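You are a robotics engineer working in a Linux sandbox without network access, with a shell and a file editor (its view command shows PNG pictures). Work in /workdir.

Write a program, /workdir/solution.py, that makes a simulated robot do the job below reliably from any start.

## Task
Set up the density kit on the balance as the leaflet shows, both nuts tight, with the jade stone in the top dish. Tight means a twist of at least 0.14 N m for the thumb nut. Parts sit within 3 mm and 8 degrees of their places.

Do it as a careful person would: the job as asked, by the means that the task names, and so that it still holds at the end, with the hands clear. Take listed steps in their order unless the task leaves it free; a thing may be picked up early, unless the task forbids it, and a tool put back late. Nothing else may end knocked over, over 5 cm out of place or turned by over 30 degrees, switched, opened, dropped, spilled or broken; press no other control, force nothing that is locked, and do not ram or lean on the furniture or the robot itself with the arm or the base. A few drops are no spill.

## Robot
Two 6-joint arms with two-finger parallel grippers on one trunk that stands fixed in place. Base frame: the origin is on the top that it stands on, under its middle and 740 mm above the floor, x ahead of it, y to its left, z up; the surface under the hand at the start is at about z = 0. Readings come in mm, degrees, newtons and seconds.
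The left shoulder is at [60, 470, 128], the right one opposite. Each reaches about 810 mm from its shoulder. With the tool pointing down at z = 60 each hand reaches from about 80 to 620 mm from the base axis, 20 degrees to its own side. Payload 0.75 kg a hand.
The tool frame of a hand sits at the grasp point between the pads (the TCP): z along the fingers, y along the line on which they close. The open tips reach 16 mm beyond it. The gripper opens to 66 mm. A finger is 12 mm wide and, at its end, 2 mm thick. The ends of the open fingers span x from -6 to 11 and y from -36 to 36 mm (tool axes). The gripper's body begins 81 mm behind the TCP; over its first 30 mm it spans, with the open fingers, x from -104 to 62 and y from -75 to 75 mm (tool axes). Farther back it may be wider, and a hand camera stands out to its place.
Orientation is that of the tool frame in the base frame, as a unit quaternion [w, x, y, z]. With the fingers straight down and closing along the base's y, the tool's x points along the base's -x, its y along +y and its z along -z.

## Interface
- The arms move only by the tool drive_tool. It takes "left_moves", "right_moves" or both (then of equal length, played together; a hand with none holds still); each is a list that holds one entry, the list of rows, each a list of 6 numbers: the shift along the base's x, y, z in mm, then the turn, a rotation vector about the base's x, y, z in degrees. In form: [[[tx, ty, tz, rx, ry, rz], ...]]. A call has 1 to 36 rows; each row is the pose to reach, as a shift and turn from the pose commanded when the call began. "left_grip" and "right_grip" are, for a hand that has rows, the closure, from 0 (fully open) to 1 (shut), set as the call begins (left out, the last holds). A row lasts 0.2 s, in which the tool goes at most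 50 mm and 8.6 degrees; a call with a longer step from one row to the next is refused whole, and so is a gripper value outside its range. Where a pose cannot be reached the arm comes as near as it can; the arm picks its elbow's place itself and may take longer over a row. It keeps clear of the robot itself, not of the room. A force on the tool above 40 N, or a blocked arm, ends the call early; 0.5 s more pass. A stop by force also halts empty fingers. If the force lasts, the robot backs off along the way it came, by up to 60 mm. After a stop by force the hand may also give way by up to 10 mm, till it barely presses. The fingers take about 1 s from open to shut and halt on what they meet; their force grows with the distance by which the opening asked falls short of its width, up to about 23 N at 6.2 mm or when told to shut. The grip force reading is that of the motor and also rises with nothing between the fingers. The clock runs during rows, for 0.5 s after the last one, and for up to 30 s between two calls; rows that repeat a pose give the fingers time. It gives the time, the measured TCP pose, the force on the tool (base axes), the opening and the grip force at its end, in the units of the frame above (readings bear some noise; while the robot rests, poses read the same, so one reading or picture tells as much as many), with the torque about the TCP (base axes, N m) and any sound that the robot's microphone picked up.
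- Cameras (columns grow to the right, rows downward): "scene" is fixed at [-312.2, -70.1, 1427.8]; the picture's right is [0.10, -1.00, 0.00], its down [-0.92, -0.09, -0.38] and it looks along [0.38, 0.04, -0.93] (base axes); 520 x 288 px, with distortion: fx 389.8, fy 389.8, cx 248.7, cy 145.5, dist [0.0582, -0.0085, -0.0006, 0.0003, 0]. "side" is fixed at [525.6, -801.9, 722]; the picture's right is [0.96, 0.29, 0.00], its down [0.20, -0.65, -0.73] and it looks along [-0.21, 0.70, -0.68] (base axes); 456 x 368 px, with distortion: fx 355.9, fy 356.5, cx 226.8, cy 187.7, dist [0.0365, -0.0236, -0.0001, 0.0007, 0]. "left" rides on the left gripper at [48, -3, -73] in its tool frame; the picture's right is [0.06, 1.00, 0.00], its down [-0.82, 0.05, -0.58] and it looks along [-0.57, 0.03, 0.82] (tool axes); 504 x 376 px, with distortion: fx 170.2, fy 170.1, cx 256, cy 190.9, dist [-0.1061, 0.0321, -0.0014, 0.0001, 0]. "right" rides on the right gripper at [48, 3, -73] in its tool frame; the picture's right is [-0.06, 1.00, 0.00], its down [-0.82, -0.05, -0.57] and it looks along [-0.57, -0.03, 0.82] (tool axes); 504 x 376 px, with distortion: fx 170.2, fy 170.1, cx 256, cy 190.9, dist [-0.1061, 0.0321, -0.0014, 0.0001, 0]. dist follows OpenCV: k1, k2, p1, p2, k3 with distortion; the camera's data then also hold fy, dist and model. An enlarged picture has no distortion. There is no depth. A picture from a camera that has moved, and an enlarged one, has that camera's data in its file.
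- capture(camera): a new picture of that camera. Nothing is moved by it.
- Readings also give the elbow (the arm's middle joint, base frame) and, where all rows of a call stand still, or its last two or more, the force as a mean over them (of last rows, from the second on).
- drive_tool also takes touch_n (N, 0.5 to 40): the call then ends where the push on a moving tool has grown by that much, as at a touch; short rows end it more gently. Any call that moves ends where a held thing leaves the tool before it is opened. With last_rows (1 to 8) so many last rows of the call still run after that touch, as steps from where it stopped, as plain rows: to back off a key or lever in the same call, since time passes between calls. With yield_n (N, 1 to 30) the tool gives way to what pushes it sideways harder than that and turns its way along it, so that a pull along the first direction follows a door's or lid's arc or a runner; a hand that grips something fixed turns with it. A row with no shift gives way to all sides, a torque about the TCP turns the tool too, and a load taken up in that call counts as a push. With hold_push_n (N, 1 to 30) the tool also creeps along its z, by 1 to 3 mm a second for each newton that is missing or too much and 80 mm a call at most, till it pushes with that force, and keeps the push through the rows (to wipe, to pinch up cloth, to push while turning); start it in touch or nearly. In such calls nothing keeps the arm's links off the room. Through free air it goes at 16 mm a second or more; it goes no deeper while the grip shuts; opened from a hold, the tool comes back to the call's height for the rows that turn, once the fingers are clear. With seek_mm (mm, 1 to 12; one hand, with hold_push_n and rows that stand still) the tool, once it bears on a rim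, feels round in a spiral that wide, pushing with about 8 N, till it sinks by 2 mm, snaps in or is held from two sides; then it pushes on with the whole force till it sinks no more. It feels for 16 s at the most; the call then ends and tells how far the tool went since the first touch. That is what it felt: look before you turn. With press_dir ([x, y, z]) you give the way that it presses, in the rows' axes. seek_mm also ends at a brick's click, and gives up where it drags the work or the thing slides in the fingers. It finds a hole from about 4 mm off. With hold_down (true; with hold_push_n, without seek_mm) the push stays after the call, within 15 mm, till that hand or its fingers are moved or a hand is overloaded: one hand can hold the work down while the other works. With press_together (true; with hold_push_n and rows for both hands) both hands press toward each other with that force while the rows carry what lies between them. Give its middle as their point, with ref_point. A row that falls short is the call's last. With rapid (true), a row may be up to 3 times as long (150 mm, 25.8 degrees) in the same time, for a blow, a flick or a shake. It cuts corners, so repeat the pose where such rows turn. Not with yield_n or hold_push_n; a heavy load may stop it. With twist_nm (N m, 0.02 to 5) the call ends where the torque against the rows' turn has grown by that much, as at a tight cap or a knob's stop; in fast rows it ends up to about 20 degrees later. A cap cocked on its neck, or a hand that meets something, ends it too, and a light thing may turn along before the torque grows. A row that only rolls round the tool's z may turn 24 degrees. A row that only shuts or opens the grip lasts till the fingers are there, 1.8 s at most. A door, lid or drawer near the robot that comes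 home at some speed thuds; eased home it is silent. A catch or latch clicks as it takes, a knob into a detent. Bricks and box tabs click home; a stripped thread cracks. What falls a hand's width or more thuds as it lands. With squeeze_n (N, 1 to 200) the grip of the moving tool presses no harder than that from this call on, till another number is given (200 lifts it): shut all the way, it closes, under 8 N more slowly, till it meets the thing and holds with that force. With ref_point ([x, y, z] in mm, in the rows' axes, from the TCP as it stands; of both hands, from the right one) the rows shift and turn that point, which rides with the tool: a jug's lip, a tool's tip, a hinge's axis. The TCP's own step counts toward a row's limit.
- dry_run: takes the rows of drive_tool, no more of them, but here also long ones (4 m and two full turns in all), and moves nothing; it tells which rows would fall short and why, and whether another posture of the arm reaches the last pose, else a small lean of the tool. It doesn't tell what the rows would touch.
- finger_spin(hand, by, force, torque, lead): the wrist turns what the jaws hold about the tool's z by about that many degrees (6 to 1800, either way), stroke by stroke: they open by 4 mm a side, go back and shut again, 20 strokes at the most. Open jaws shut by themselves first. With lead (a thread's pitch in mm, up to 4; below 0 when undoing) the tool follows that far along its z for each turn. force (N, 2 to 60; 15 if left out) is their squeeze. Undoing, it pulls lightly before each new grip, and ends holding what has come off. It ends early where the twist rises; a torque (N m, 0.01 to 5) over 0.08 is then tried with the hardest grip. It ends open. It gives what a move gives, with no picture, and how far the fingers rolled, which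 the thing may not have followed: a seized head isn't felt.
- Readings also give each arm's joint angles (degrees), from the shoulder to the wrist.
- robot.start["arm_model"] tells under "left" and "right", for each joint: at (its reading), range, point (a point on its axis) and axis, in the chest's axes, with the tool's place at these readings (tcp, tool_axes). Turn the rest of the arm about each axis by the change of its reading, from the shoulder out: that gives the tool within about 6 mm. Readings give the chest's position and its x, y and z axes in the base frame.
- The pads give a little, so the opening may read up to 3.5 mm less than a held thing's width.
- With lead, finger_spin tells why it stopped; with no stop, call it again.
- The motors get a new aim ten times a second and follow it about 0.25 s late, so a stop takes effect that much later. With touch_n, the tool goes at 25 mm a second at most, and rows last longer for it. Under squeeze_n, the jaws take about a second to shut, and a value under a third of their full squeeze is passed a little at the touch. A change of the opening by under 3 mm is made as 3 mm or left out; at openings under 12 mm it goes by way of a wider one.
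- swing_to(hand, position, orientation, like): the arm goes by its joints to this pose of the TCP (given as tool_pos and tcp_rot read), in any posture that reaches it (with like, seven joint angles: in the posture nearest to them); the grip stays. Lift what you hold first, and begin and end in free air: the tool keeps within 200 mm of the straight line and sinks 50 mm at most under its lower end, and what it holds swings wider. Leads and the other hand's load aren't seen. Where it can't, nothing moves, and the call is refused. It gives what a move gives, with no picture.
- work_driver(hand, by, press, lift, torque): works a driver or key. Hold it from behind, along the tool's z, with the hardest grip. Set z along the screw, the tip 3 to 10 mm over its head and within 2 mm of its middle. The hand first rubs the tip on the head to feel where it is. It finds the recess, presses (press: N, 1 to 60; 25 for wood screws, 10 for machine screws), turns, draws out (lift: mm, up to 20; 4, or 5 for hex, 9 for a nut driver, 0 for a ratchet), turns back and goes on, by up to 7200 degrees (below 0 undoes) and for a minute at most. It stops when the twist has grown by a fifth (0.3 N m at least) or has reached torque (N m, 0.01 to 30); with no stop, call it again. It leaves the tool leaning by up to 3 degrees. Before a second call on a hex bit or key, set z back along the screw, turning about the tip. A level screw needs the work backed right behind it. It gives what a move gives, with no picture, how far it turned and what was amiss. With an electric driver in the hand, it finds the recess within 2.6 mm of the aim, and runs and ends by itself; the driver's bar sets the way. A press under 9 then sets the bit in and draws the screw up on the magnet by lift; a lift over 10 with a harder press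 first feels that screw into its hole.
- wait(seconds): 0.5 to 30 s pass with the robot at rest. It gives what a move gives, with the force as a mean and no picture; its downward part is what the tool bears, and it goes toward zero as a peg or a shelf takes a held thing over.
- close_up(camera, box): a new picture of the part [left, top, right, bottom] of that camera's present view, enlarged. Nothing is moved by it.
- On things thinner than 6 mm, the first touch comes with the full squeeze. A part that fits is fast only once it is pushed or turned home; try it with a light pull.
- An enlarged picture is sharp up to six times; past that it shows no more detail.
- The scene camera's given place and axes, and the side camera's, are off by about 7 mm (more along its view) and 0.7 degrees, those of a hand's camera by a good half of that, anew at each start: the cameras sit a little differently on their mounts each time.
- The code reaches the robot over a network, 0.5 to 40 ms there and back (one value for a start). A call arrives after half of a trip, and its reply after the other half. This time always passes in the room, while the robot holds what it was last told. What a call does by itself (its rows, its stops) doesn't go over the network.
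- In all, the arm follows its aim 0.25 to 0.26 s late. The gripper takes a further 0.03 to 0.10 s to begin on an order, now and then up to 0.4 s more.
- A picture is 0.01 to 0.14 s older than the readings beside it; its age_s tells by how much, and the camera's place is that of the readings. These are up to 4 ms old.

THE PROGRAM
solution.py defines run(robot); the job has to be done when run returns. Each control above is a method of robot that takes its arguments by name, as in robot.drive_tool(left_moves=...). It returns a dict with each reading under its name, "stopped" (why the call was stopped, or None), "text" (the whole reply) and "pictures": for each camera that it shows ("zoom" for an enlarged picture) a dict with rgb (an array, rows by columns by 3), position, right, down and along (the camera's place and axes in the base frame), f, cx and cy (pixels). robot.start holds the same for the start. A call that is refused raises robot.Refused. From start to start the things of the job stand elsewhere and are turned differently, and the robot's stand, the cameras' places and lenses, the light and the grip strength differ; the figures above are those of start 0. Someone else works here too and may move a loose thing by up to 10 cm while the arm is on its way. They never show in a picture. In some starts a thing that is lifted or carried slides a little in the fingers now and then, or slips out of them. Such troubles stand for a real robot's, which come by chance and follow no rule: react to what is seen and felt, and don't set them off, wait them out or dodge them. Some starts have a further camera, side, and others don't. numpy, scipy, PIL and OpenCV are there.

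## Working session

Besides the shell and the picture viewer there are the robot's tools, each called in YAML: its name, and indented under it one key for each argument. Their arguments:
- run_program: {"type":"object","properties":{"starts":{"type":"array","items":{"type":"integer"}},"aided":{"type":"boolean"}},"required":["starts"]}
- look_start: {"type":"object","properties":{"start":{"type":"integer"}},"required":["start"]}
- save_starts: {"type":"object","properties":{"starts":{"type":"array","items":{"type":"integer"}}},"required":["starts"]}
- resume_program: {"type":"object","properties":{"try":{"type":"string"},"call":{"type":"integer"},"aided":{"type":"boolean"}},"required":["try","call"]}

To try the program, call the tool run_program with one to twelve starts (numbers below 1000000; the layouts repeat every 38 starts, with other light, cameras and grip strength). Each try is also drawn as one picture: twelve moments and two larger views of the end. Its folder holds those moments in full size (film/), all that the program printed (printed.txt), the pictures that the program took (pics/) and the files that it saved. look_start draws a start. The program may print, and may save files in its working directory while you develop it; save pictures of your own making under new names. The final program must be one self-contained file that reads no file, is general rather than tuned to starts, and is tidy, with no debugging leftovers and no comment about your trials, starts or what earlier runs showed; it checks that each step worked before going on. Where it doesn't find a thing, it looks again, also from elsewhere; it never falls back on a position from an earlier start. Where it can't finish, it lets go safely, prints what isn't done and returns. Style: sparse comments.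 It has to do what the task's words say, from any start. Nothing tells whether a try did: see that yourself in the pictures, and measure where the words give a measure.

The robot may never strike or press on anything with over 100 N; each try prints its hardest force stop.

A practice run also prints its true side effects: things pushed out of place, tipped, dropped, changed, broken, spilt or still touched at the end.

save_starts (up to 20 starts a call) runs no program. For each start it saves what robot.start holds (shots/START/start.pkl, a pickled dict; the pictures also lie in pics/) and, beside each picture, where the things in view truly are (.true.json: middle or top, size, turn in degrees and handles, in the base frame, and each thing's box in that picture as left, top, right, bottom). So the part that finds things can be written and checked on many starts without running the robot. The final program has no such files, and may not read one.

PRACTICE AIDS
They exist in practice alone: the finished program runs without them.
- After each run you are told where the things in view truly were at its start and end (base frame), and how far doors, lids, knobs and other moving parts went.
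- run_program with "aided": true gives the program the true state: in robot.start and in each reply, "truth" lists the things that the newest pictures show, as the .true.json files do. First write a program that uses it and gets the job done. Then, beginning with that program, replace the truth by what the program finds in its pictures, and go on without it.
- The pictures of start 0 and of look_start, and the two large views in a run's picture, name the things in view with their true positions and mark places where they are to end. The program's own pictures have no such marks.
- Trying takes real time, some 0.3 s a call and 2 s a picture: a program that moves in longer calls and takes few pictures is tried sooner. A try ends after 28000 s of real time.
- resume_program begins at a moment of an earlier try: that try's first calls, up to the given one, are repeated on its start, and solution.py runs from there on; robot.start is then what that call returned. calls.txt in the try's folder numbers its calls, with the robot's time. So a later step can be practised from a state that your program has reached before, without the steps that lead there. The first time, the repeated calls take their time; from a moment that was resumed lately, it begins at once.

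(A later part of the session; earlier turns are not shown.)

```bash
cd /workdir; cat src/h_job.py | sed -n 400,760p
```

```text
        thing = arm.held
        self.go(arm, self.over(arm, base, seat, s.gate + 22))
        if not self.see_seat(arm, base, seat, s, whole=True, jolt=4):
            self.find_again(arm, base.root)
            self.go(arm, self.over(arm, base, seat, s.gate + 22))
        self.see_seat(arm, base, seat, s)
        self.slide(arm, self.over(arm, base, seat, s.gate + 6), 0.3)
        if s.name == 'jade':
            for height in (4, 0):
                self.see_seat(arm, base, seat, s)
                self.settle(arm, self.over(arm, base, seat, height), TIPS, (0.9, 0.9, 0.8, 2, 2, 4))
        elif not self.tap(arm, base, seat, s):
            arm.misses.append(self.over(arm, base, seat, 0))
            self.draw_out(arm, base.pose @ seat, self.stance(thing, base, seat, s)[1], s.gate + 22)
            raise Trouble('the %s does not go in' % thing.name)

    def find_again(self, arm, thing):
        """Follow the balance or the holder, with all that is on it, when it has been moved."""
        for owner in (arm, self.eyes):
            if self.eyes.match(thing, self.eyes.picture(owner, bounds(thing, 100)), owner, spread(35, 35, 1, 0, 0, 10)):
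                return
        raise Trouble('the %s is not where it was' % thing.name)

    # ------------------------------------------------------------ the nuts
    def swivel(self, arm, X, H, start, end, **options):
        """Turn the tool, at H on the pose X, clockwise down the thread; gives how far it went."""
        before, path = arm.hand.pose, [arm.q]
        for a in np.linspace(start, end, int(abs(end - start) / 5) + 2)[1:]:
            q = ik(arm.base, X @ shift(z=-PITCH * a / 360) @ rz(-a) @ H, path[-1])
            if q is None:
                break
            path.append(q)
        arm.follow(path, **options)
        return wrap(-yaw_of(arm.hand.pose @ inv(before)) - 155) + 155

    def stroke(self, arm, nut, X, span):
        """One clockwise stroke, in short steps where the nut may come home; gives how far it went."""
        H, a, least = inv(X) @ arm.hand.pose, 0, arm.width - 1.7
        while a < span and arm.gripping and arm.width > least and not nut.tight:
            resists = a > 0 and arm.twist > 0.09 or nut.firm
            end = min(span, a + max(FULL_TURN - 50 - nut.turned, 6 if resists else 13))
            nut.turned += self.swivel(arm, X, H, a, end, free=False)
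            a = end
            if nut.turned > 0.9 * FULL_TURN and arm.gripping:
                # The reading includes the wrist's friction. The fingers may slip before the higher ones are reached.
                first = 0.2 if nut.turned < FULL_TURN + 200 and not nut.firm else 0.17
                nut.firm += sum(arm.twist > limit for limit in (first, 0.24, 0.275))
        return a

    def screw(self, arm, base, seat, G):
        """Run the held nut down its thread stroke by stroke, and tighten it."""
        nut = arm.held
        nut.hang_on(base)
        arm.held = None
        for _ in range(60):
            X = base.pose @ seat @ pose((inv(seat) @ nut.local)[:3, 3])
            span = self.plan.arc(arm, nut, X, G, 36)
            arm.grip(0, NUT_SQUEEZE)
            turned = self.stroke(arm, nut, X, span)
            if nut.tight:
                self.slide(arm, raised(arm.hand.pose, -1.5), 0.2, free=False)
            arm.relax()
            arm.grip(36)
            depth = THREAD * min(nut.turned / FULL_TURN, 1)
            nut.put(base, seat @ shift(z=-depth), spread(0.25, 0.25, 0.5, 0.5, 0.5, 0.1))
            if nut.tight:
                return self.back_off(arm, 30)
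            if span < 20 or nut.turned > 2 * FULL_TURN:
                break
            self.swivel(arm, nut.pose, G, turned, 0)
            pic, _ = self.see_kit(arm, corners(nut.pose, (-35, 35), (-25, 25), (-12, 20)))
            if not self.eyes.match(nut, pic, arm, spread(1, 1, 1.5, 1, 1, 0.1)):
                raise Trouble('the nut is not seen on its stud')
            self.settle(arm, base.pose @ seat @ pose((inv(seat) @ nut.local)[:3, 3]) @ G, TIPS, (1.5, 1.5, 1.4, 1.5, 1.5, 3))
        raise Trouble('the nut does not get tight')

    def regrip(self, nut, base, seats):
        """Take hold of a nut that is on its thread already."""
        ends = self.plan.strokes(nut, [base.pose @ X for X in seats], nut.kind.grips, 45, 12)
        if not ends:
            raise Trouble('no grip turns the nut')
        (arm, i), (_, k) = min(ends.items(), key=lambda e: e[1][0] + nut.kind.grips[e[0][1]][2])
        nut.relabel(rz(yaw_of(inv(nut.local) @ seats[k])))
        self.pick(arm, nut, *nut.kind.grips[i][:2], 0)
        return arm, nut.kind.grips[i][0], seats[k]

    # ------------------------------------------------------------ one part from its place to its seat
    def seat_of(self, s):
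        base, seat = self.the(s.base), s.seat
        if s.name == 'post' and apply(base.on(self.the('balance')), seat[:3, 3])[1] > 0:
            seat = rz(180) @ seat
        return base, seat

    def hand_over(self, giver, X, G, width):
        taker, thing = self.plan.other(giver), giver.held
        taker.grip(min(66, width + 14))
        self.go(giver, X @ inv(thing.local))
        self.see_held(giver)
        self.go(taker, thing.pose @ G @ shift(z=-60))
        try:
            for back in (28, 14, 0):
                seen = self.see(taker, thing, 3 * (back > 20))
                if not seen and back < 20:
                    raise Trouble('the %s hand does not see the %s' % (taker.side, thing.name))
                self.slide(taker, thing.pose @ G @ shift(z=-back))
            self.see(taker, thing)
            self.settle(taker, thing.pose @ G, TIPS, (1.3, 1.3, 1.3, 1.2, 1.2, 1.2))
            self.close_on(taker, thing, G, width)
            giver.held = None
        finally:
            empty = taker if giver.held else giver
            empty.grip(min(66, (width if giver.held else giver.width) + 15))
            self.slide(empty, empty.hand.pose @ shift(z=-50))
            self.use(self.plan.other(empty))
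        self.see_held(taker)

    def fetch(self, thing, base, seats, s):
        """Get the thing into a hand that can set it on one of the seats; gives that arm, the grip and the seat."""
        grips, upright = thing.kind.grips, thing.pose[2, 2] > 0.8
        finish = self.plan.strokes if s.name == 'nut' else self.plan.holds
        ends = finish(thing, [base.pose @ X for X in seats], grips, s.gate + 22, 12)
        onward = {key: cost + grips[key[1]][2] for key, (cost, _) in ends.items()}
        takes, lift = (grips, s.lift) if upright else (self.plan.takes(thing), 45)
        if not upright:
            ways = self.plan.rightings(thing, takes, onward)
            onward = {key: way[0] for key, way in ways.items()}
        for spare in (18, 18, 8, 8):
            self.park(self.last)
            turns = thing.turns()
            starts = self.plan.holds(thing, [thing.pose @ S for S in turns], takes, lift, spare)
            cost, key = min(((starts[k][0] + onward[k], k) for k in starts if k in onward), default=(NEVER, None),
                            key=lambda c: c[0])
            spot = None
            if cost > min(onward.values(), default=0) + 4 and thing.parent is None:
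                first = {k: c + takes[k[1]][2] / 2 for k, (c, _) in starts.items()}
                other, via, X = self.plan.stopover(thing, takes, first, onward)
                if other + 2 < cost:
                    key, spot = via, X
            if key is None:
                continue
            (arm, i), (G, width, _) = key, takes[key[1]]
            thing.relabel(turns[starts[key][1]])
            self.pick(arm, thing, G, width, lift, spare)
            if spot is not None:
                self.put_down(arm, spot)
                continue
            if not upright:
                _, i, spin, X = ways[key]
                if X is None:
                    self.stow(arm)
                    raise Trouble('the %s had to be stood up' % thing.name)
                thing.relabel(spin)
                self.hand_over(arm, X @ spin, *grips[i][:2])
                arm = self.plan.other(arm)
            return arm, grips[i][0], seats[ends[arm, i][1]]
        if thing.parent is None:
            self.eyes.duds.append((thing.name, thing.pose[:3, 3]))
            self.lose(thing)
        raise Trouble('no grip brings the %s to its place' % thing.name)

    def in_hand(self, thing, base, seats, s):
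        """As fetch, for a thing that is held already; one that is held unfitly is put down."""
        for arm in self.arms:
            if arm.held is thing:
                self.see_held(arm)
                grip = inv(thing.local), arm.width, 0
                finish = self.plan.strokes if s.name == 'nut' else self.plan.holds
                end = finish(thing, [base.pose @ X for X in seats], [grip], s.gate + 22, 12).get((arm, 0))
                if end:
                    return arm, grip[0], seats[end[1]]
                self.stow(arm)
                raise Trouble('the %s had to be put down' % thing.name)
        return None

    def in_place(self, thing, s, leeway=0.0):
        base, seat = self.seat_of(s)
        T = inv(seat) @ thing.on(base)
        low, high = thing.shape.skin()[1:]
        miss = apply(T, (low + high) / 2) - (low + high) / 2 if not thing.kind.period else T[:3, 3]
        turned = abs(wrap(yaw_of(T), thing.kind.period)) if thing.kind.period else 0
        return norm(miss[:2]) < 2 + s.slack and abs(miss[2]) < 2.5 + leeway and max(angle(T[:3, 2], UP), turned) < 7.5

    def covered(self, thing):
        """Whether a later part sits on or over the thing, which then cannot have gone."""
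        over = {'collar': 'frame', 'beaker': 'post'}.get(thing.name)
        return any(t.parent is thing or t.name == over for t in self.placed.values())

    def confirm(self, arm, thing, s):
        """See the part in its place, if need be from other sides too."""
        taken, ever = [], False
        while arm:
            pic, _ = self.see_kit(arm, bounds(thing, 25))
            seen = self.eyes.match(thing, pic, arm, ASTRAY * (1 + 3 * len(taken)))
            if seen and self.in_place(thing, s):
                return
            ever = ever or seen
            taken.append(arm.hand.pose)
            arm = len(taken) < 4 and self.look_closely(thing, taken)
        if not ever and not self.covered(thing):
            self.lose(thing, True)
        raise Trouble('the %s is not in its place' % thing.name)

    def centre(self, arm, stone, s):
        """Nudge the stone to the middle of the dish by closing the fingers half way, just over the rim."""
        base, seat = self.seat_of(s)
        for _ in range(4):
            x, y, _ = (inv(seat) @ stone.on(base))[:3, 3]
            grips = [seat @ grasp((0, 0, 7), 6.5, np.degrees(np.arctan2(y, x)) + a + skew, tilt)
                     for skew in (0, -20, 20) for a in (-90, 90) for tilt in (0, 10, 20, 30)]
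            k = self.plan.best_pose(arm, [base.pose @ G for G in grips], np.eye(4), 34, 30, self.plan.obstacles(arm, [stone, base]))[1]
            if np.hypot(x, y) < 1.9 or k is None:
                return
            self.use(arm)
            arm.grip(34)
            self.go(arm, raised(base.pose @ grips[k], 25))
            for height in (8, 0):
                self.see_kit(arm, bounds(stone, 25))
                self.settle(arm, raised(base.pose @ grips[k], height), TIPS, (0.8, 0.8, 0.7, 2, 2, 4))
            arm.grip(21, 3)
            arm.grip(34)
            stone.put(base, seat, spread(1.5, 1.5, 0.3, 0.5, 0.5, 0.1))
            self.back_off(arm, 30)
            self.confirm(arm, stone, s)

    def part_for(self, s):
        """Of the parts of that name, the one on the seat, or else the one on the seat's side of the table."""
        base, seat = self.seat_of(s)
        goal = (base.pose @ seat)[:3, 3]
        side = min(self.arms, key=lambda arm: norm(goal - arm.base))
        spare = [t for t in self.things if t.name == s.name and t not in self.placed.values()]
        return min(spare, key=lambda t: (t.parent not in self.eyes.hands, not t.found, norm(t.pose[:3, 3] - goal) > 30,
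                                         norm(t.pose[:3, 3] - side.base)))

    def mount(self, k):
        s = STEPS[k]
        if not self.part_for(s).found:
            self.seek(self.part_for(s), s)
        thing, (base, seat) = self.part_for(s), self.seat_of(s)
        if not thing.found:
            thing.fell = True
            raise Trouble('the %s is not to be found' % s.name)
        seats = [seat @ S @ shift(z=s.short) for S in thing.kind.turns]
        if thing.parent is base and self.in_place(thing, s, s.short):
            arm = self.last
            if s.name == 'nut' and not thing.tight:
                arm, G, start = self.regrip(thing, base, seats)
        else:
            arm, G, start = self.in_hand(thing, base, seats, s) or self.fetch(thing, base, seats, s)
            self.insert(arm, base, start, s)
        if s.name == 'nut' and arm.held:
            self.screw(arm, base, start, G)
        elif arm.held:
            self.let_go(arm, base, start @ shift(z=-s.short), s.slack)
        self.confirm(arm, thing, s)
        if s.name == 'jade':
            self.centre(arm, thing, s)
        self.placed[k] = thing

    # ------------------------------------------------------------ when something has gone wrong
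    def stow(self, arm):
        """Set the held thing down where it is safe."""
        thing, G = arm.held, inv(arm.held.local)
        arm.unseen, obstacles = -9, self.plan.obstacles(arm, [thing])
        if thing.name in STORED:
            s, holder = STORED[thing.name], self.the('holder')
            seats = [s.seat @ S for S in thing.kind.turns]
            k = self.plan.best_pose(arm, [holder.pose @ X for X in seats], G, opening(arm.width), 45, obstacles)[1]
            if k is not None:
                self.insert(arm, holder, seats[k], s)
                return self.let_go(arm, holder, seats[k], s.slack)
        for rests, drop in ((thing.kind.rests, 0), (thing.kind.falls, 0), (thing.kind.rests + [np.eye(4)], 8)):
            X = self.plan.stand(arm, thing, G, arm.width, sorted(rests, key=lambda R: -R[2, :3] @ thing.pose[2, :3]), drop)
            if X is not None:
                self.put_down(arm, X)
                return self.lose(thing, True)
        raise Trouble('there is no place to put the %s down' % thing.name)

    def clear_hands(self, stow=True):
        for arm in self.arms:
            if arm.held and not arm.gripping:
                self.lose(arm.held, True)
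                arm.held = None
            if arm.held and stow:
                self.stow(arm)
            elif not arm.held and arm.hand.pose[2, 3] < 260:
                arm.grip(max(arm.width, min(arm.held_width + 14, 66)))
                for q in self.plan.above(arm, arm.q, 25):
                    arm.follow(self.plan.sample(arm, [arm.q, q]), 0.4, free=False)

    # ------------------------------------------------------------ the whole
    def prepare(self):
        self.search([self.the('balance')])
        if not self.the('balance').found:
            raise Trouble('the balance is not to be found')
        for arm in self.arms:
            if not arm.known:
                self.learn_arm(arm)
        self.search(self.things)
        self.ready = True

    def check_again(self, k):
        thing = self.placed.pop(k)
        thing.missed = 0
        self.confirm(self.last, thing, STEPS[k])
        self.placed[k] = thing

    def inspect(self):
        """Look the finished kit over; a part that is seen out of its place counts as not done."""
        self.view(self.last, apply(self.the('balance').pose, (0, 0, 130)), 210)
        pic, seen = self.see_kit(self.last, np.vstack([bounds(t, 10) for t in self.placed.values()]))
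        for k, thing in list(self.placed.items()):
            if seen[thing] is False and not self.covered(thing) or not self.in_place(thing, STEPS[k]):
                self.check_again(k)
        self.inspected = True

    def left_to_do(self):
        return [k for k in range(len(STEPS)) if k not in self.placed]

    def advance(self):
        missed = [k for k, t in self.placed.items() if t.missed > 4 and not self.covered(t)]
        if not self.ready:
            self.prepare()
        elif missed and not any(arm.held for arm in self.arms):
            self.check_again(missed[0])
        elif self.left_to_do():
            self.mount(self.left_to_do()[0])
        else:
            self.inspect()

    def attempt(self, action):
        try:
            action()
            return True
        except (Trouble, self.robot.Refused, np.linalg.LinAlgError) as trouble:
            print('Trouble:', trouble)
            return False

    def work(self):
        failures = 0
        for _ in range(4 * len(STEPS)):
            if self.inspected or failures > 6:
                break
            if failures:
                self.attempt(lambda: self.clear_hands(stow=failures % 3 == 0))
            failures = 0 if self.attempt(self.advance) else failures + 1
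        if failures:
            self.attempt(self.clear_hands)
        for arm in self.arms:
            self.attempt(lambda: self.park(arm))


def run(robot):
    job = Job(robot)
    job.work()
    left = [STEPS[k].name for k in job.left_to_do()]
    print('Not done: ' + ', '.join(left) if left else 'The density kit is set up.')
```

```bash
cd /workdir; cat src/g_eyes.py; cat src/d_belief.py
```

```text
# ---------------------------------------------------------------- seeing
GOOD_FIT, GLASS_FIT = 0.4, 0.33
TABLE, FAR_SIDE = ((-20, -560), (630, 560)), ((380, -260), (720, 260))
TIERS = (('balance',), ('leaflet', 'holder'), ('frame', 'bridge', 'bar', 'beaker'),
         ('hanger', 'thermometer', 'post', 'collar', 'dish', 'jade', 'weight', 'nut'))
PLACES = np.mgrid[30:571:30, -510:511:30, 5:6].reshape(3, -1).T


def colour_doubt(name, light, red, blue):
    """How much the colour, given as logarithms against what is round the thing, speaks against its name."""
    if name in ('bar', 'collar'):
        return 0.25 * (light > -0.2)
    if name in ('jade', 'bridge'):
        return 0.45 * (red > -0.25)
    if name in ('nut', 'post', 'frame', 'hanger'):
        return 0.2 * (max(abs(red), abs(blue)) > 0.22 or light < -0.4)
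    if name in ('weight', 'dish'):
        return 0.2 * (red < -0.25 or blue > -0.35 and light < 0.1)
    return 0


def corners(T, xs, ys, zs):
    return apply(T, [(x, y, z) for x in xs for y in ys for z in zs])


def bounds(thing, margin=0.0):
    low, high = thing.shape.skin()[1:]
    return corners(thing.pose, *zip(low - margin, high + margin))


class Eyes:
    def __init__(self, robot, belief, arms, things):
        self.robot, self.belief, self.arms, self.things = robot, belief, arms, things
        self.hands = [arm.hand for arm in arms]
        self.wide = Picture(robot.start['pictures']['scene'])
        self.camera, self.side = Node(belief, None, self.wide.given, spread(7, 7, 14, 0.7, 0.7, 0.7)), 'scene'
        self.duds, self.unseen = [], np.ones(len(PLACES))

    def picture(self, owner, points=None):
        """A picture from the camera of an arm or of the scene, enlarged round the points if they are given."""
        wide, box = owner.wide, None
        if points is not None:
            size = np.array([wide.w, wide.h], float)
            u = np.clip(wide.project(apply(inv(owner.camera.pose), points)), 0, size)
            share = max(((u.max(0) - u.min(0) + 8) / size).max(), 1 / 6)
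            corner = np.clip((u.max(0) + u.min(0) - share * size) / 2, 0, (1 - share) * size)
            box = np.r_[corner, corner + share * size].tolist() if share < 0.8 else None
        reply = self.robot.close_up(camera=owner.side, box=box) if box else self.robot.capture(camera=owner.side)
        if owner in self.arms:
            owner.take(reply)
        return Picture(reply['pictures']['zoom' if box else owner.side])

    def mosaic(self, owner, area):
        """Enlarged pictures of an area of the table, joined into one with about a pixel to the millimetre."""
        size = np.array([owner.wide.w, owner.wide.h], float)
        P = apply(inv(owner.camera.pose), corners(np.eye(4), *zip(*area), (0, 60)))
        u = np.clip(owner.wide.project(P), 0.06 * size * (owner in self.arms), size - 0.06 * size * (owner in self.arms))
        tile = size / np.clip(np.linalg.norm(P, axis=1).mean() / owner.wide.f[0], 2, 6)
        low = np.minimum(u.min(0), size - tile)
        high = np.maximum(u.max(0) - tile, low)
        xs, ys = (np.linspace(a, b, int(np.ceil((b - a) / (0.88 * t))) + 1) for a, b, t in zip(low, high, tile))
        boxes = [np.r_[x, y, (x, y) + tile].tolist() for x in xs for y in ys]
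        return Picture(stitch([self.robot.close_up(camera=owner.side, box=box)['pictures']['zoom'] for box in boxes]))

    def screens(self, owner, skip=()):
        """What may stand in the camera's way. A held thing may seem to dip into what it bears on."""
        give = 2.5 * any(t.parent in self.hands for t in skip)
        out = [(t.shape, raised(t.pose, -give)) for t in self.things if t.found and t not in skip]
        for arm in self.arms:
            out += arm.parts[arm is owner:]
        return out

    def measure(self, node, group, pic, owner, screens, wider=0):
        cov = 2 * self.belief.doubt(node, owner.camera) + spread(0.3, 0.3, 0.3, 0.2, 0.2, 0.2) + wider
        found = fit([(pic, owner.camera.pose, screens)], group, node.pose, cov)
        if found:
            found.pull = (found.H + np.linalg.inv(cov)) @ untwist(inv(node.pose) @ found.T)
        return found

    def accept(self, node, found, owner):
        """Take in a fit, trusting it no further than the shapes are right."""
        to_eye = inv(node.pose) @ owner.camera.pose[:, 3]
        model = spread(0.05, 0.05, 0.05, 0.06, 0.06, 0.06)
        model[:3, :3] += 0.003 ** 2 * np.outer(to_eye[:3], to_eye[:3])
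        cap = np.linalg.inv(np.eye(6) + found.H @ model)
        self.belief.learn(self.belief.between(node, owner.camera), cap @ found.H, cap @ found.pull)

    def catch_up(self, thing, pic, owner, wider):
        """Follow the thing, with all that rides on it, if it fits clearly better elsewhere within the range wider."""
        members = [thing] + [t for t in self.things if t.found and t.rides_on(thing)]
        group, screens = [(t.shape, t.on(thing)) for t in members], self.screens(owner, members)
        near, far = (self.measure(thing, group, pic, owner, screens, w) for w in (0, wider))
        if far and far.count > 25 and far.score > max(GOOD_FIT, near.score + 0.04 if near and near.odd < 25 else 0):
            thing.loosen(wider)
            far.H = far.H / 2
            far.pull = far.pull / 2
            self.accept(thing, far, owner)

    def match(self, thing, pic, owner, wider=None):
        """Fit the thing in the picture: True, False, or None where too little of it shows."""
        if wider is not None:
            self.catch_up(thing, pic, owner, wider)
        found = self.measure(thing, [(thing.shape, np.eye(4))], pic, owner, self.screens(owner, [thing]))
        if found is None or found.count < 14:
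            return None
        if found.score < (GLASS_FIT if thing.shape.clear else GOOD_FIT) or found.odd > 25:
            return False
        self.accept(thing, found, owner)
        C = inv(owner.camera.pose)
        still = [(t.shape, C @ t.pose) for t in self.things if t.found and t is not thing and t.parent not in self.hands]
        pic.claim(outline(pic, thing.shape, C @ found.T, still))
        return True

    def calibrate(self, arm):
        """Find the camera's place on the hand from the fingers in its picture."""
        found = self.measure(arm.hand, [(fingertips_shape(arm.width), np.eye(4))], self.picture(arm), arm, [])
        if found and found.score > 0.5:
            self.accept(arm.hand, found, arm)
            return True
        return False

    def hidden(self, points, eye, more=()):
        """Which of the points the large things keep from the eye."""
        out = np.zeros(len(points), bool)
        large = [(t.shape, t.pose) for t in self.things if t.found and t.middle[2] > 15]
        for shape, T in large + [(s, np.eye(4)) for s in ROOM[2:]] + list(more):
            out |= shape.hides(apply(inv(T), points), apply(inv(T), eye), -8)
        return out

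    def sees(self, arm, T, points):
        """Which of the points the hand's camera has in plain view from the tool's pose T."""
        C = T @ arm.camera.local
        P = apply(inv(C), points)
        near = (P[:, 2] > 40) & (np.linalg.norm(P, axis=1) < 520) & arm.wide.inside(arm.wide.project(P), 45)
        return near & ~self.hidden(points, C[:3, 3], gripper(T, 66)[1:])

    def shows(self, arm, T, thing):
        """The share of the thing's outline that the hand's camera sees from the tool's pose T."""
        B = inv(T @ arm.camera.local)
        screens = [(t.shape, t.pose) for t in self.things if t.found and t is not thing] + gripper(T, 66)[1:]
        seen, whole = (len(outline(arm.wide, thing.shape, B @ thing.pose, [(s, B @ S) for s, S in others], 2).w)
                       for others in (screens, ()))
        return seen / max(whole, 1)

    def expect(self, near):
        """Begin a search anew, with the odds on the places near the point if one is given."""
        self.unseen = 1.0 - self.hidden(PLACES, np.array([300, 0, 9000]))
        if near is not None:
            self.unseen *= 1 + 60 * np.exp(-((PLACES - near)[:, :2] ** 2).sum(1) / 80 ** 2)

    def likeliest(self):
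        """The part of the table that is most worth a look, and the odds of the places round it."""
        apart = np.linalg.norm(PLACES[:, None] - PLACES, axis=2)
        k = (np.exp(-(apart / 110) ** 2) @ self.unseen).argmax()
        odds = self.unseen * (apart[k] < 190)
        self.unseen[apart[k] < 100] *= 0.6
        return PLACES[k], odds

    def search(self, owner, area, close=None):
        """Look over an area of the table for all that is not found yet, the large things first.

        A picture close, if given, is an enlarged one of a small area."""
        pic, B = close or self.mosaic(owner, area), inv(owner.camera.pose)
        for tier in TIERS:
            lost = {t.name: t for t in sorted(self.things, key=lambda t: t.fell) if t.name in tier and not t.located}
            screens = self.screens(owner) + [(ROOM[3], np.eye(4))]
            screens += [(FOREARM, chain(arm.base, arm.q)[2]) for arm in self.arms if arm is not owner]
            filled = pic.cover([(s, B @ T) for s, T in screens])
            free = 1 - cv2.dilate(filled, np.ones((5, 5), np.uint8))
            finds = [f for thing in lost.values() for f in self.spot(thing, pic, owner, area, screens, free)]
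            for f in sorted(finds, key=lambda f: -f.worth):
                thing = next((t for t in self.things if t.name == f.name and not t.located), None)
                others = [(t.shape, t.pose) for t in self.things if t.found] + [(s, np.eye(4)) for s in ROOM[2:]]
                if thing and f.worth > 0.47:
                    flat = raised(f.flat, 1)
                    if all(gap(thing.shape, flat, s, T, 1) > -3 and norm((T - flat)[:3, 3]) > 15 for s, T in others):
                        self.adopt(thing, f, owner)
        within = ((PLACES[:, :2] > area[0]) & (PLACES[:, :2] < area[1])).all(1)
        if owner in self.arms:
            self.unseen[within & self.sees(owner, owner.hand.pose, PLACES)] *= 0.04
        else:
            self.unseen[within & ~self.hidden(PLACES, owner.camera.pose[:3, 3], screens[-8:])] *= 0.2

    def spot(self, thing, pic, owner, area, screens, free):
        """Fits of that kind of thing on the table, each with its worth."""
        K, C = thing.kind, owner.camera.pose
        doubt = np.sqrt(np.diag(self.belief.doubt(owner.camera)))
        depth, lean = np.clip(2 * doubt[:3].max(), 4, 12), np.clip(doubt[3:].max(), 0.8, 4)
        for rest in K.rests + K.falls * thing.fell:
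            period = K.period if abs(rest[2, 2]) > 0.99 else 360
            within, yaws = (FAR_SIDE, (-120, -60)) if thing.name == 'leaflet' else (area, (0, period))
            poses, step, turn_step = scan(pic, C, K.shape, rest, yaws, within, free, 5 if period else 8)
            cov = spread(step / 2 + 3, step / 2 + 3, depth, lean, lean, turn_step / 1.5 if period else 0.01)
            for T in poses:
                f = fit([(pic, C, screens)], [(K.shape, np.eye(4))], T, about(T, pose(T[:3, 3]), cov), 2)
                if f and f.count > 11:
                    upright = f.T @ inv(rest)
                    f.name, f.period, f.flat = thing.name, period, shift(*upright[:2, 3]) @ rz(yaw_of(upright)) @ rest
                    f.worth = self.worth(f, pic, C, free)
                    yield f

    def worth(self, f, pic, C, free):
        """A fit's score, less where it is much hidden, has the wrong colour or has led astray before."""
        shape, T = KINDS[f.name].shape, inv(C) @ f.T
        shown = f.count / max(len(outline(pic, shape, T).w), 1)
        worth = f.score - 0.004 * f.odd - max(0, 0.6 - shown) - 0.1 * (not pic.inside(pic.project(T[:3, 3])))
        worth -= 0.12 * sum(name == f.name and norm(p - f.flat[:3, 3]) < 15 for name, p in self.duds)
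        body, k = pic.cover([(shape, T)]), int(6 * pic.f[0] / norm(T[:3, 3]))
        near, far = (cv2.dilate(body, np.ones((n * k + 1,) * 2, np.uint8)) for n in (2, 4))
        masks = [m * free > 0 for m in (cv2.erode(body, np.ones((3, 3), np.uint8)), far - near)]
        if min(m.sum() for m in masks) < 4:
            return worth - 0.15
        r, g, b = np.subtract(*[np.median(np.log(pic.rgb[m] + 8.0), axis=0) for m in masks])
        return worth - colour_doubt(f.name, (r + g + b) / 3, r - g, b - g)

    def adopt(self, thing, f, owner):
        thing.lay(f.flat, 60, 20 if f.period else 0.1)
        thing.located, f.pull = True, f.H @ untwist(inv(f.flat) @ f.T)
        self.accept(thing, f, owner)


# ---------------------------------------------------------------- what is known: one Kalman filter over a tree of poses
class Belief:
    def __init__(self):
        self.P, self.nodes = np.zeros((0, 0)), []

    def claim(self, cov):
        n = len(self.P)
        self.P = np.pad(self.P, (0, 6))
        self.P[n:, n:] = cov
        return slice(n, n + 6)

    def between(self, node, base):
        """How the state's errors twist the node, in its own frame, against the base."""
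        return adjoint(inv(node.pose)) @ (node.rates() - (base.rates() if base else 0))

    def doubt(self, node, base=None):
        J = self.between(node, base)
        return J @ self.P @ J.T

    def learn(self, J, H, pull):
        """Take in a measurement of J times the error, with the information H and the information vector pull."""
        PJ = self.P @ J.T
        K = PJ @ np.linalg.inv(np.eye(len(H)) + H @ J @ PJ)
        self.P -= K @ H @ PJ.T
        self.P = (self.P + self.P.T) / 2
        step = K @ pull
        for node in self.nodes:
            node.nudge(step)

    def pin(self, node, base, wanted, sigma):
        """Take in that the node stands at the pose wanted on the base."""
        H = np.linalg.inv(spread(*sigma))
        self.learn(self.between(node, base), H, H @ untwist(inv(node.on(base)) @ wanted))

    def rewrite(self, slot, J):
        A = np.eye(len(self.P))
        A[slot] = J
        self.P = A @ self.P @ A.T

    def blur(self, slot, cov, keep=1.0):
        self.P[slot] *= keep
        self.P[:, slot] *= keep
        self.P[slot, slot] += cov


def about(T, pivot, cov):
    """The covariance of twists in the frame pivot, as twists in the frame T."""
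    A = adjoint(inv(T) @ pivot)
    return A @ cov @ A.T


class Node:
    def __init__(self, belief, parent, local, cov):
        self.belief, self.parent, self.local, self.slot = belief, parent, local, belief.claim(cov)
        belief.nodes.append(self)

    @property
    def pose(self):
        return self.parent.pose @ self.local if self.parent else self.local

    def on(self, base):
        return inv(base.pose) @ self.pose if base else self.pose

    def rates(self):
        J = self.parent.rates() if self.parent else np.zeros((6, len(self.belief.P)))
        J[:, self.slot] += adjoint(self.pose)
        return J

    def nudge(self, step):
        self.local = self.local @ twist(step[self.slot])

    def hang_on(self, parent):
        self.belief.rewrite(self.slot, self.belief.between(self, parent))
        self.parent, self.local = parent, self.on(parent)

    def put(self, parent, local, cov):
        self.parent, self.local = parent, local
        self.belief.blur(self.slot, cov, 0.0)

    def loosen(self, cov):
        self.belief.blur(self.slot, cov)


class Thing(Node):
    def __init__(self, belief, name):
        super().__init__(belief, None, np.eye(4), np.eye(6))
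        self.name, self.kind, self.shape = name, KINDS[name], KINDS[name].shape
        self.located, self.fell, self.missed, self.turned, self.firm = False, False, 0, 0.0, 0

    @property
    def tight(self):
        """Whether a nut has surely borne the full twist."""
        return self.firm > 2

    @property
    def found(self):
        return self.located and (not isinstance(self.parent, Thing) or self.parent.found)

    @property
    def root(self):
        return self.parent.root if isinstance(self.parent, Thing) else self

    @property
    def middle(self):
        return apply(self.pose, np.mean(self.shape.skin()[1:], axis=0))

    def turns(self):
        """The turns about the vertical that leave it looking the same."""
        return self.kind.turns[:None if abs(self.pose[2, 2]) > 0.9 else 1]

    def lay(self, T, reach, turn):
        """Believe it at rest on the table, within the reach (mm) and the turn (degrees) of the pose T."""
        z, lean = (3, 1.5) if self.fell else (0.6, 0.8) if self.name == 'post' else (0.3, 0.15)
        self.put(None, T, about(T, pose(T[:3, 3]), spread(reach, reach, z, lean, lean, turn)))

    def relabel(self, S):
        J = np.zeros((6, len(self.belief.P)))
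        J[:, self.slot] = adjoint(inv(S))
        self.belief.rewrite(self.slot, J)
        self.local = self.local @ S

    def rides_on(self, node):
        return self.parent is node or isinstance(self.parent, Thing) and self.parent.rides_on(node)


class Hand:
    """The tool's true pose: the joints as read, with fixed offsets and some play that changes with the posture."""
    PLAY = spread(0.06, 0.12, 0.15, 0.15, 0.2, 0.12)

    def __init__(self, belief, base, q):
        self.belief, self.base, self.q = belief, base, q
        J = jacobian(base, q)[:3]
        self.slot = belief.claim(np.linalg.inv(np.eye(6) / 1.9 ** 2 + J.T @ J / 12 ** 2))
        self.play_slot = belief.claim(self.PLAY)
        self.offset, self.play = np.zeros(6), np.zeros(6)
        self.nudge(np.zeros(len(belief.P)))
        belief.nodes.append(self)

    @property
    def error(self):
        return self.offset + self.play

    def rates(self):
        J = np.zeros((6, len(self.belief.P)))
        J[:, self.slot] = J[:, self.play_slot] = adjoint(pose(self.pose[:3, 3])) @ jacobian(self.base, self.q + self.error)
        return J

    def nudge(self, step):
        self.offset, self.play = self.offset + step[self.slot], self.play + step[self.play_slot]
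        self.pose = fk(self.base, self.q + self.error)

    def read(self, q):
        keep = np.exp(-(norm(q - self.q) + 0.15) / 45)
        self.belief.blur(self.play_slot, (1 - keep * keep) * self.PLAY, keep)
        self.q, self.play = q, keep * self.play
        self.pose = fk(self.base, q + self.error)
```

```bash
cd /workdir; cat src/f_plan.py
```

```text
# ---------------------------------------------------------------- choosing postures, grips and ways
FOREARM = Shape()
FOREARM.rod(38, -30, 320)
NEVER = 1e3


def opening(width):
    return min(66.0, width + 18)


def strain(arm, q):
    """How awkward the posture is."""
    if q is None or q[2] < 28 or not 14 < q[4] < 121 or abs(q[3]) > 115 or abs(q[5]) > 165 or q[2] > 168:
        return NEVER
    swing = max(300 * np.sin(np.radians(q[1] + a)) * np.sin(np.radians(q[0])) + extra for a, extra in ((0, -10), (11.2, 0)))
    if arm.side == 'left' and swing > 65 or abs(q[0]) > 125:
        return NEVER
    return (max(0, 62 - q[2]) / 22) ** 2 + (max(0, 35 - q[4], q[4] - 105) / 14) ** 2 + (q[3] / 80) ** 2 + (q[5] / 170) ** 4


class Planner:
    def __init__(self, arms, things):
        self.arms, self.things = arms, things

    def other(self, arm):
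        return self.arms[arm is self.arms[0]]

    def obstacles(self, arm, skip=(), partner=False):
        out = [(s, np.eye(4)) for s in ROOM]
        out += [(t.shape, t.pose) for t in self.things if t.found and t not in skip and t is not arm.held]
        if partner:
            other = self.other(arm)
            out += other.parts + [(FOREARM, chain(other.base, other.q)[2])]
        return out

    @staticmethod
    def room(parts, obstacles, limit):
        for a, A in parts:
            for b, B in obstacles:
                limit = gap(a, A, b, B, limit)
                if limit <= 0:
                    return limit
        return limit

    def crowding(self, arm, T, width, rise, obstacles):
        """How tight it is for the gripper at the pose T and on the way straight up from it."""
        body, fingers = 20.0, 6.0
        for height in np.linspace(0, rise, int(rise / 30) + 2):
            parts = gripper(raised(T, height), width)
            body = self.room(parts[:1], obstacles, body)
            fingers = self.room([(s, raised(S, 5 * (height == 0))) for s, S in parts[1:]], obstacles, fingers)
            if body < 5 or fingers < 2:
                return NEVER
        if self.room([(FOREARM, chain(arm.base, arm.joints(T))[2])], obstacles, 20) < 20:
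            return NEVER
        return ((20 - body) / 9) ** 2 + ((6 - fingers) / 2.5) ** 2

    @staticmethod
    def effort(arm, T, rise):
        low = strain(arm, ik(arm.base, T))
        if low == NEVER:
            return NEVER
        failed = sum(max(0, 6 - norm(d[3:]) / 5) for d in (diff(T, S) for S in arm.misses) if norm(d[:3]) < 30)
        return 0.6 * low + 0.4 * strain(arm, ik(arm.base, raised(T, rise))) + failed

    def best_pose(self, arm, poses, G, width, rise, obstacles, limit=50.0):
        """Of the poses of a thing, the cost and index of the best one for the grip G."""
        best = limit, None
        for cost, k in sorted((self.effort(arm, X @ G, rise), k) for k, X in enumerate(poses)):
            if cost >= best[0]:
                break
            cost += self.crowding(arm, poses[k] @ G, width, rise, obstacles)
            if cost < best[0] and not arm.meets_itself(poses[k] @ G):
                best = cost, k
        return best

    def holds(self, thing, poses, grips, rise, spare):
        """For each arm and grip that will do at one of the poses: the cost and the index of that pose."""
        out = {}
        for arm in self.arms:
            obstacles = self.obstacles(arm, [thing])
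            for i, (G, width, _) in enumerate(grips):
                cost, k = self.best_pose(arm, poses, G, min(66, width + spare), rise, obstacles, 15.0)
                if k is not None:
                    out[arm, i] = cost, k
        return out

    def strokes(self, thing, poses, grips, rise, spare):
        """As holds, for poses in a ring round a thread: the start of the longest clockwise stroke."""
        out = {}
        for arm in self.arms:
            obstacles = self.obstacles(arm, [thing])
            for i, (G, width, _) in enumerate(grips):
                joints = [ik(arm.base, X @ G) for X in poses]
                good = [self.effort(arm, X @ G, 14) < 3 and self.crowding(arm, X @ G, width + spare, 14, obstacles) < 4
                        for X in poses]
                for k, X in enumerate(poses):
                    n = 0
                    while n < 22 and good[k - n] and good[k - n - 1] and norm(joints[k - n] - joints[k - n - 1]) < 45:
                        n += 1
                    cost = 24 / max(n, 1) + self.effort(arm, X @ G, rise) / 2 if n > 1 else NEVER
                    if cost < out.get((arm, i), (20,))[0]:
                        out[arm, i] = cost, k
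        return out

    def arc(self, arm, thing, X, G, width):
        """How far the tool, at G on the thing's pose X, can turn clockwise about the thing's axis."""
        obstacles, q = self.obstacles(arm, [thing]), ik(arm.base, X @ G)
        for a in range(5, 330, 5):
            T = X @ rz(-a) @ G
            q = ik(arm.base, T, q)
            if strain(arm, q) > 3.5 or self.crowding(arm, T, width, 0, obstacles) > 5:
                break
        return a - 5

    def spots(self, thing, arms, count=10):
        """Free places on the table, those first that the arms reach with ease."""
        P = apply(lying(thing.shape, pose(R=thing.pose[:3, :3])), thing.shape.skin()[0])
        pad = Shape()
        pad.rod(np.hypot(P[:, 0], P[:, 1]).max() + 25, 1, 60)
        obstacles = self.obstacles(arms[0], [thing])[1:]
        grid = [(x, y) for x in range(90, 541, 30) for y in range(-420, 421, 30)]
        out = []
        for x, y in sorted(grid, key=lambda p: sum((norm(p - arm.base[:2]) - 380) ** 2 for arm in arms)):
            if all(np.hypot(x - a, y - b) > 50 for a, b in out) and self.room([(pad, shift(x, y))], obstacles, 5) > 4:
                out.append((x, y))
                if len(out) == count:
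                    break
        return out

    def stand(self, arm, thing, G, width, rests, drop=0):
        """A pose, as near to one of the rests as the grip G allows, in which to let the thing go on the table."""
        obstacles, spots = self.obstacles(arm, [thing]), self.spots(thing, [arm])
        for rest in rests:
            steeper = unit(np.cross(UP, (rest @ G)[:3, 2]))
            for lean in (0, 7, 13, 19):
                X = lying(thing.shape, turn(lean * steeper) @ rest)
                poses = [shift(x, y, drop) @ rz(a) @ X for x, y in spots for a in range(0, 360, 30)]
                if self.room(gripper(X @ G, width)[:1], obstacles[:1], 6) + drop > 5.5:
                    k = self.best_pose(arm, poses, G, opening(width), 45, obstacles, 15.0)[1]
                    if k is not None:
                        return poses[k]
        return None

    def stopover(self, thing, grips, first, second):
        """Where to put the thing down so that a hold of first brings it and one of second takes it on.

        Both map (arm, grip index) to a cost."""
        best = NEVER, None, None
        rest = max(thing.kind.rests + thing.kind.falls, key=lambda R: R[2, :3] @ thing.pose[2, :3])
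        yaws = [rz(a) @ rest for a in range(0, 360, 30 if len(thing.turns()) < 3 else 360)]
        for a, b in ((a, b) for a in self.arms for b in self.arms):
            ends = [sorted((c, i) for (arm, i), c in end.items() if arm is mine)[:4] for end, mine in ((first, a), (second, b))]
            if not all(ends) or ends[0][0][0] + ends[1][0][0] >= best[0]:
                continue
            obstacles = self.obstacles(a, [thing])
            for x, y in self.spots(thing, (a, b)):
                for Y in yaws:
                    poses = [shift(x, y) @ Y @ S for S in thing.turns()]
                    total, legs = 0, []
                    for end, arm, later in ((ends[0], a, ends[1][0][0]), (ends[1], b, 0)):
                        leg = best[0] - total - later, None, None
                        for cost, i in end:
                            if cost < leg[0]:
                                G, width, _ = grips[i]
                                more, k = self.best_pose(arm, poses, G, opening(width), 45, obstacles, min(leg[0] - cost, 15))
                                leg = leg if k is None else (cost + more, i, k)
                        if leg[1] is None:
                            break
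                        total += leg[0]
                        legs.append(leg)
                    else:
                        best = total + 0.1, (a, legs[0][1]), poses[legs[0][2]]
        return best

    def takes(self, thing):
        """Grips from above on a thing that does not stand upright."""
        X, grips = thing.pose, []
        floor = apply(X, thing.shape.skin()[0])[:, 2].min() + 0.8
        for point, axis, width, cost in thing.kind.handles:
            p = apply(X, point)
            for across in (X[:3, axis], -X[:3, axis]):
                for tilt in (-35, -20, 0, 15, 30, 42) if abs(across[2]) < 0.4 else ():
                    T = grasp(p, max(floor, p[2] - 6), np.degrees(np.arctan2(-across[0], across[1])), tilt)
                    G = inv(X) @ pose(p) @ turn(np.degrees(np.cross(T[:3, 1], across))) @ pose(-p) @ T
                    coming = [part for back in (0, 15, 30) for part in gripper(G @ shift(z=-back), width + 10)]
                    if self.room(coming, [(thing.shape, np.eye(4))], 2) > 1:
                        grips.append((G, width, cost + abs(tilt) / 25))
        return grips

    def clash(self, *grips):
        """How awkward two grips on one thing are together, as either hand comes or leaves with its fingers open."""
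        least = 10
        for backs in ((0, 0), (0, 1), (1, 0), (0, 12), (12, 0), (0, 28), (28, 0)):
            hands = [gripper(G @ shift(z=-back), w + (14 if back else -1.5)) for (G, w), back in zip(grips, backs)]
            least = self.room(*hands, least)
            if least < 2.5:
                return NEVER
        return ((10 - least) / 4) ** 2 + ((angle(*[G[:3, 2] for G, _ in grips]) - 95) / 40) ** 2

    def meeting(self, giver, G1, G2, thing):
        """The cost and pose of the thing in the air at which the giver, holding it by G1, offers it for the grip G2."""
        taker, across = self.other(giver), unit(G2[:3, 2] - G1[:3, 2]) * giver.sign
        down = unit(G1[:3, 2] + G2[:3, 2])
        level = inv(pose((G1[:3, 3] + G2[:3, 3]) / 2, np.c_[np.cross(across, -down), across, -down]))
        poses = [shift(x, y, z) @ rz(yaw) @ ry(pitch) @ rx(roll) @ level for x in (220, 320, 400) for y in (-80, 80)
                 for z in (150, 260, 360) for yaw in (-25, 0, 25) for pitch in (-50, -25, 0) for roll in (-15, 15)]
        obstacles = self.obstacles(giver, [thing])
        costs = [strain(giver, ik(giver.base, X @ G1)) + strain(taker, ik(taker.base, X @ G2)) + X[2, 3] / 300 for X in poses]
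        for k in np.argsort(costs)[:60]:
            X = poses[k]
            parts = gripper(X @ G1, 66) + gripper(X @ G2, 66) + [(thing.shape, X)]
            if costs[k] < 20 and self.room(parts, obstacles, 40) >= 40:
                return costs[k], X
        return NEVER, None

    def rightings(self, thing, takes, onward):
        """For each arm and take, the best way on: to stand the thing up, or to pass it to the other arm's grip of onward."""
        spins, grips, out = thing.kind.turns[::1 if thing.kind.period else 6], thing.kind.grips, {}
        for giver in self.arms:
            last = sorted((c, i) for (arm, i), c in onward.items() if arm is not giver)[:9]
            for j, (G, width, first) in enumerate(takes):
                if len(thing.kind.rests) == 1 and G[2, 2] < -0.5:
                    if self.stand(giver, thing, G, width, thing.kind.rests) is not None:
                        out[giver, j] = first + 2, None, None, None
                pairs = [(cost + self.clash((G, width), (S @ grips[i][0], grips[i][1])), i, k)
                         for cost, i in last for k, S in enumerate(spins) if first < 3]
                for cost, i, k in sorted(pairs)[:3]:
                    more, X = self.meeting(giver, G, spins[k] @ grips[i][0], thing) if cost < NEVER else (NEVER, None)
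                    if first + cost + more / 2 < out.get((giver, j), (50,))[0]:
                        out[giver, j] = first + cost + more / 2, i, spins[k], X
        return out

    def view(self, arm, point, distance, taken=(), floor=0, merit=None):
        """The cost and pose from which the hand's camera sees the point, unlike the poses taken."""
        obstacles, options = self.obstacles(arm), []
        for azimuth, tilt, farther in product(range(0, 360, 20), (-10, 5, 20, 35, 50), (0, 50, 110)):
            T = pose(point) @ rz(azimuth) @ ry(168 - tilt) @ shift(z=-distance - farther) @ ry(12) @ shift(-48, 0, 73)
            alike = sum(max(0, 1 - norm(diff(T, S)[3:]) / 90) for S in taken)
            cost = strain(arm, ik(arm.base, T))
            if cost < NEVER and T[2, 3] > floor:
                options.append((cost + 6 * alike + (tilt / 70) ** 2 + farther / 14 - (merit(arm, T) if merit else 0), T))
        for cost, T in sorted(options, key=lambda o: o[0]):
            if self.room(gripper(T, 66), obstacles, 35) >= 35:
                return cost, T
        return NEVER, None

    def way(self, arm, T):
        """Joint angles along a clear way to the pose T, and the pace at which to go."""
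        start, goal = arm.q, ik(arm.base, T)
        if goal is None:
            raise Trouble('the %s arm does not reach that far' % arm.side)
        obstacles = self.obstacles(arm, partner=True)
        ends = [(fk(arm.base, q)[:3, 3], self.free(arm, q, obstacles, 30)) for q in (start, goal)]

        def clear(q):
            if q is None or strain(arm, q) == NEVER and min(norm(q - start), norm(q - goal)) > 25:
                return False
            p = fk(arm.base, q)[:3, 3]
            need = min([30 - slack] + [room - 3 + 0.15 * max(norm(p - at) - 9 * slack, 0) for at, room in ends])
            return self.free(arm, q, obstacles, max(need, 0.1)) >= need

        def passable(*corners):
            path = self.sample(arm, corners)
            return all(clear(q) for q in path[1::3] + path[2::3] + path[::3])

        z = [p[2] for p, _ in ends]
        overs = [self.above(arm, start, top - z[0]) + self.above(arm, goal, top - z[1])
                 for top in max(z) + np.array([0, 40, 90, 150])]
        for slack in (0, 7, 13):
            for vias in [[]] + overs:
                if passable(start, *vias, goal):
                    return self.sample(arm, [start, *vias, goal]), 1 - slack / 25
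        for slack in (7, 13):
            corners = self.explore(start, goal, passable, 70 * slack)
            if corners:
                return self.sample(arm, corners), 0.7 - slack / 50
        raise Trouble('the %s arm finds no clear way' % arm.side)

    @staticmethod
    def explore(start, goal, passable, rounds):
        """Grow trees of postures from both ends until they meet, then cut the corners that can be cut."""
        chance, trees = np.random.default_rng(rounds), ([[start]], [[goal]])
        low, high = np.minimum(start, goal) - (25, 35, 20, 40, 30, 40), np.maximum(start, goal) + (25, 15, 30, 40, 30, 40)
        for k in range(rounds):
            target = chance.uniform(low, high) if k % 4 < 2 else trees[k % 2][-1][-1] + chance.normal(0, 10, 6)
            for tree, steps in ((trees[k % 2], 1), (trees[1 - k % 2], 20)):
                branch = min(tree, key=lambda b: norm(b[-1] - target))
                for _ in range(steps):
                    q = branch[-1] + (target - branch[-1]) * min(1, 14 / max(norm(target - branch[-1]), 1e-6))
                    if norm(target - branch[-1]) < 1e-3 or not passable(branch[-1], q):
                        break
                    branch = branch + [q]
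                    tree.append(branch)
                if steps == 1:
                    first, target = branch, branch[-1]
            if norm(branch[-1] - target) < 1e-3:
                corners = (first + branch[-2::-1])[::1 - 2 * (k % 2)]
                for _ in range(40):
                    i, j = sorted(chance.integers(0, len(corners), 2))
                    if j > i + 1 and passable(corners[i], corners[j]):
                        del corners[i + 1:j]
                return corners
        return None

    @staticmethod
    def levelled(arm, q):
        """The posture near q in which the held thing leans by 6 degrees at most."""
        X = fk(arm.base, q) @ arm.held.local
        righting = unit(np.cross(X[:3, 2], UP)) * max(angle(X[:3, 2], UP) - 6, 0)
        level = ik(arm.base, moved(X, np.r_[0, 0, 0, righting]) @ inv(arm.held.local), q)
        return level if level is not None and norm(level - q) < 70 else None

    def free(self, arm, q, obstacles, limit):
        F = chain(arm.base, q)
        parts = gripper(F[6], arm.width) + [(FOREARM, F[2])]
        if arm.held:
            parts.append((arm.held.shape, F[6] @ arm.held.local))
        return self.room(parts, obstacles, limit)

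    def sample(self, arm, corners):
        path = []
        for a, b in zip(corners, corners[1:]):
            n = int(max(norm(diff(fk(arm.base, a), fk(arm.base, b))[:3]) / 18, np.abs(b - a).max() / 4)) + 1
            path += list(np.linspace(a, b, n + 1)[1:])
        return [self.levelled(arm, q) for q in path] if arm.held and arm.held.name == 'beaker' and arm.held.pose[2, 2] > 0.9 else path

    @staticmethod
    def above(arm, q, height):
        """A list of one posture that much higher, or of none."""
        T = fk(arm.base, q)
        inward = unit(np.r_[arm.base[:2] - T[:2, 3], 0])
        for pull in (0, 20, 45, 75, 110, 150, -40, -90):
            up = ik(arm.base, pose(pull * inward) @ raised(T, height))
            if strain(arm, up) < NEVER:
                return [up]
        return []
```

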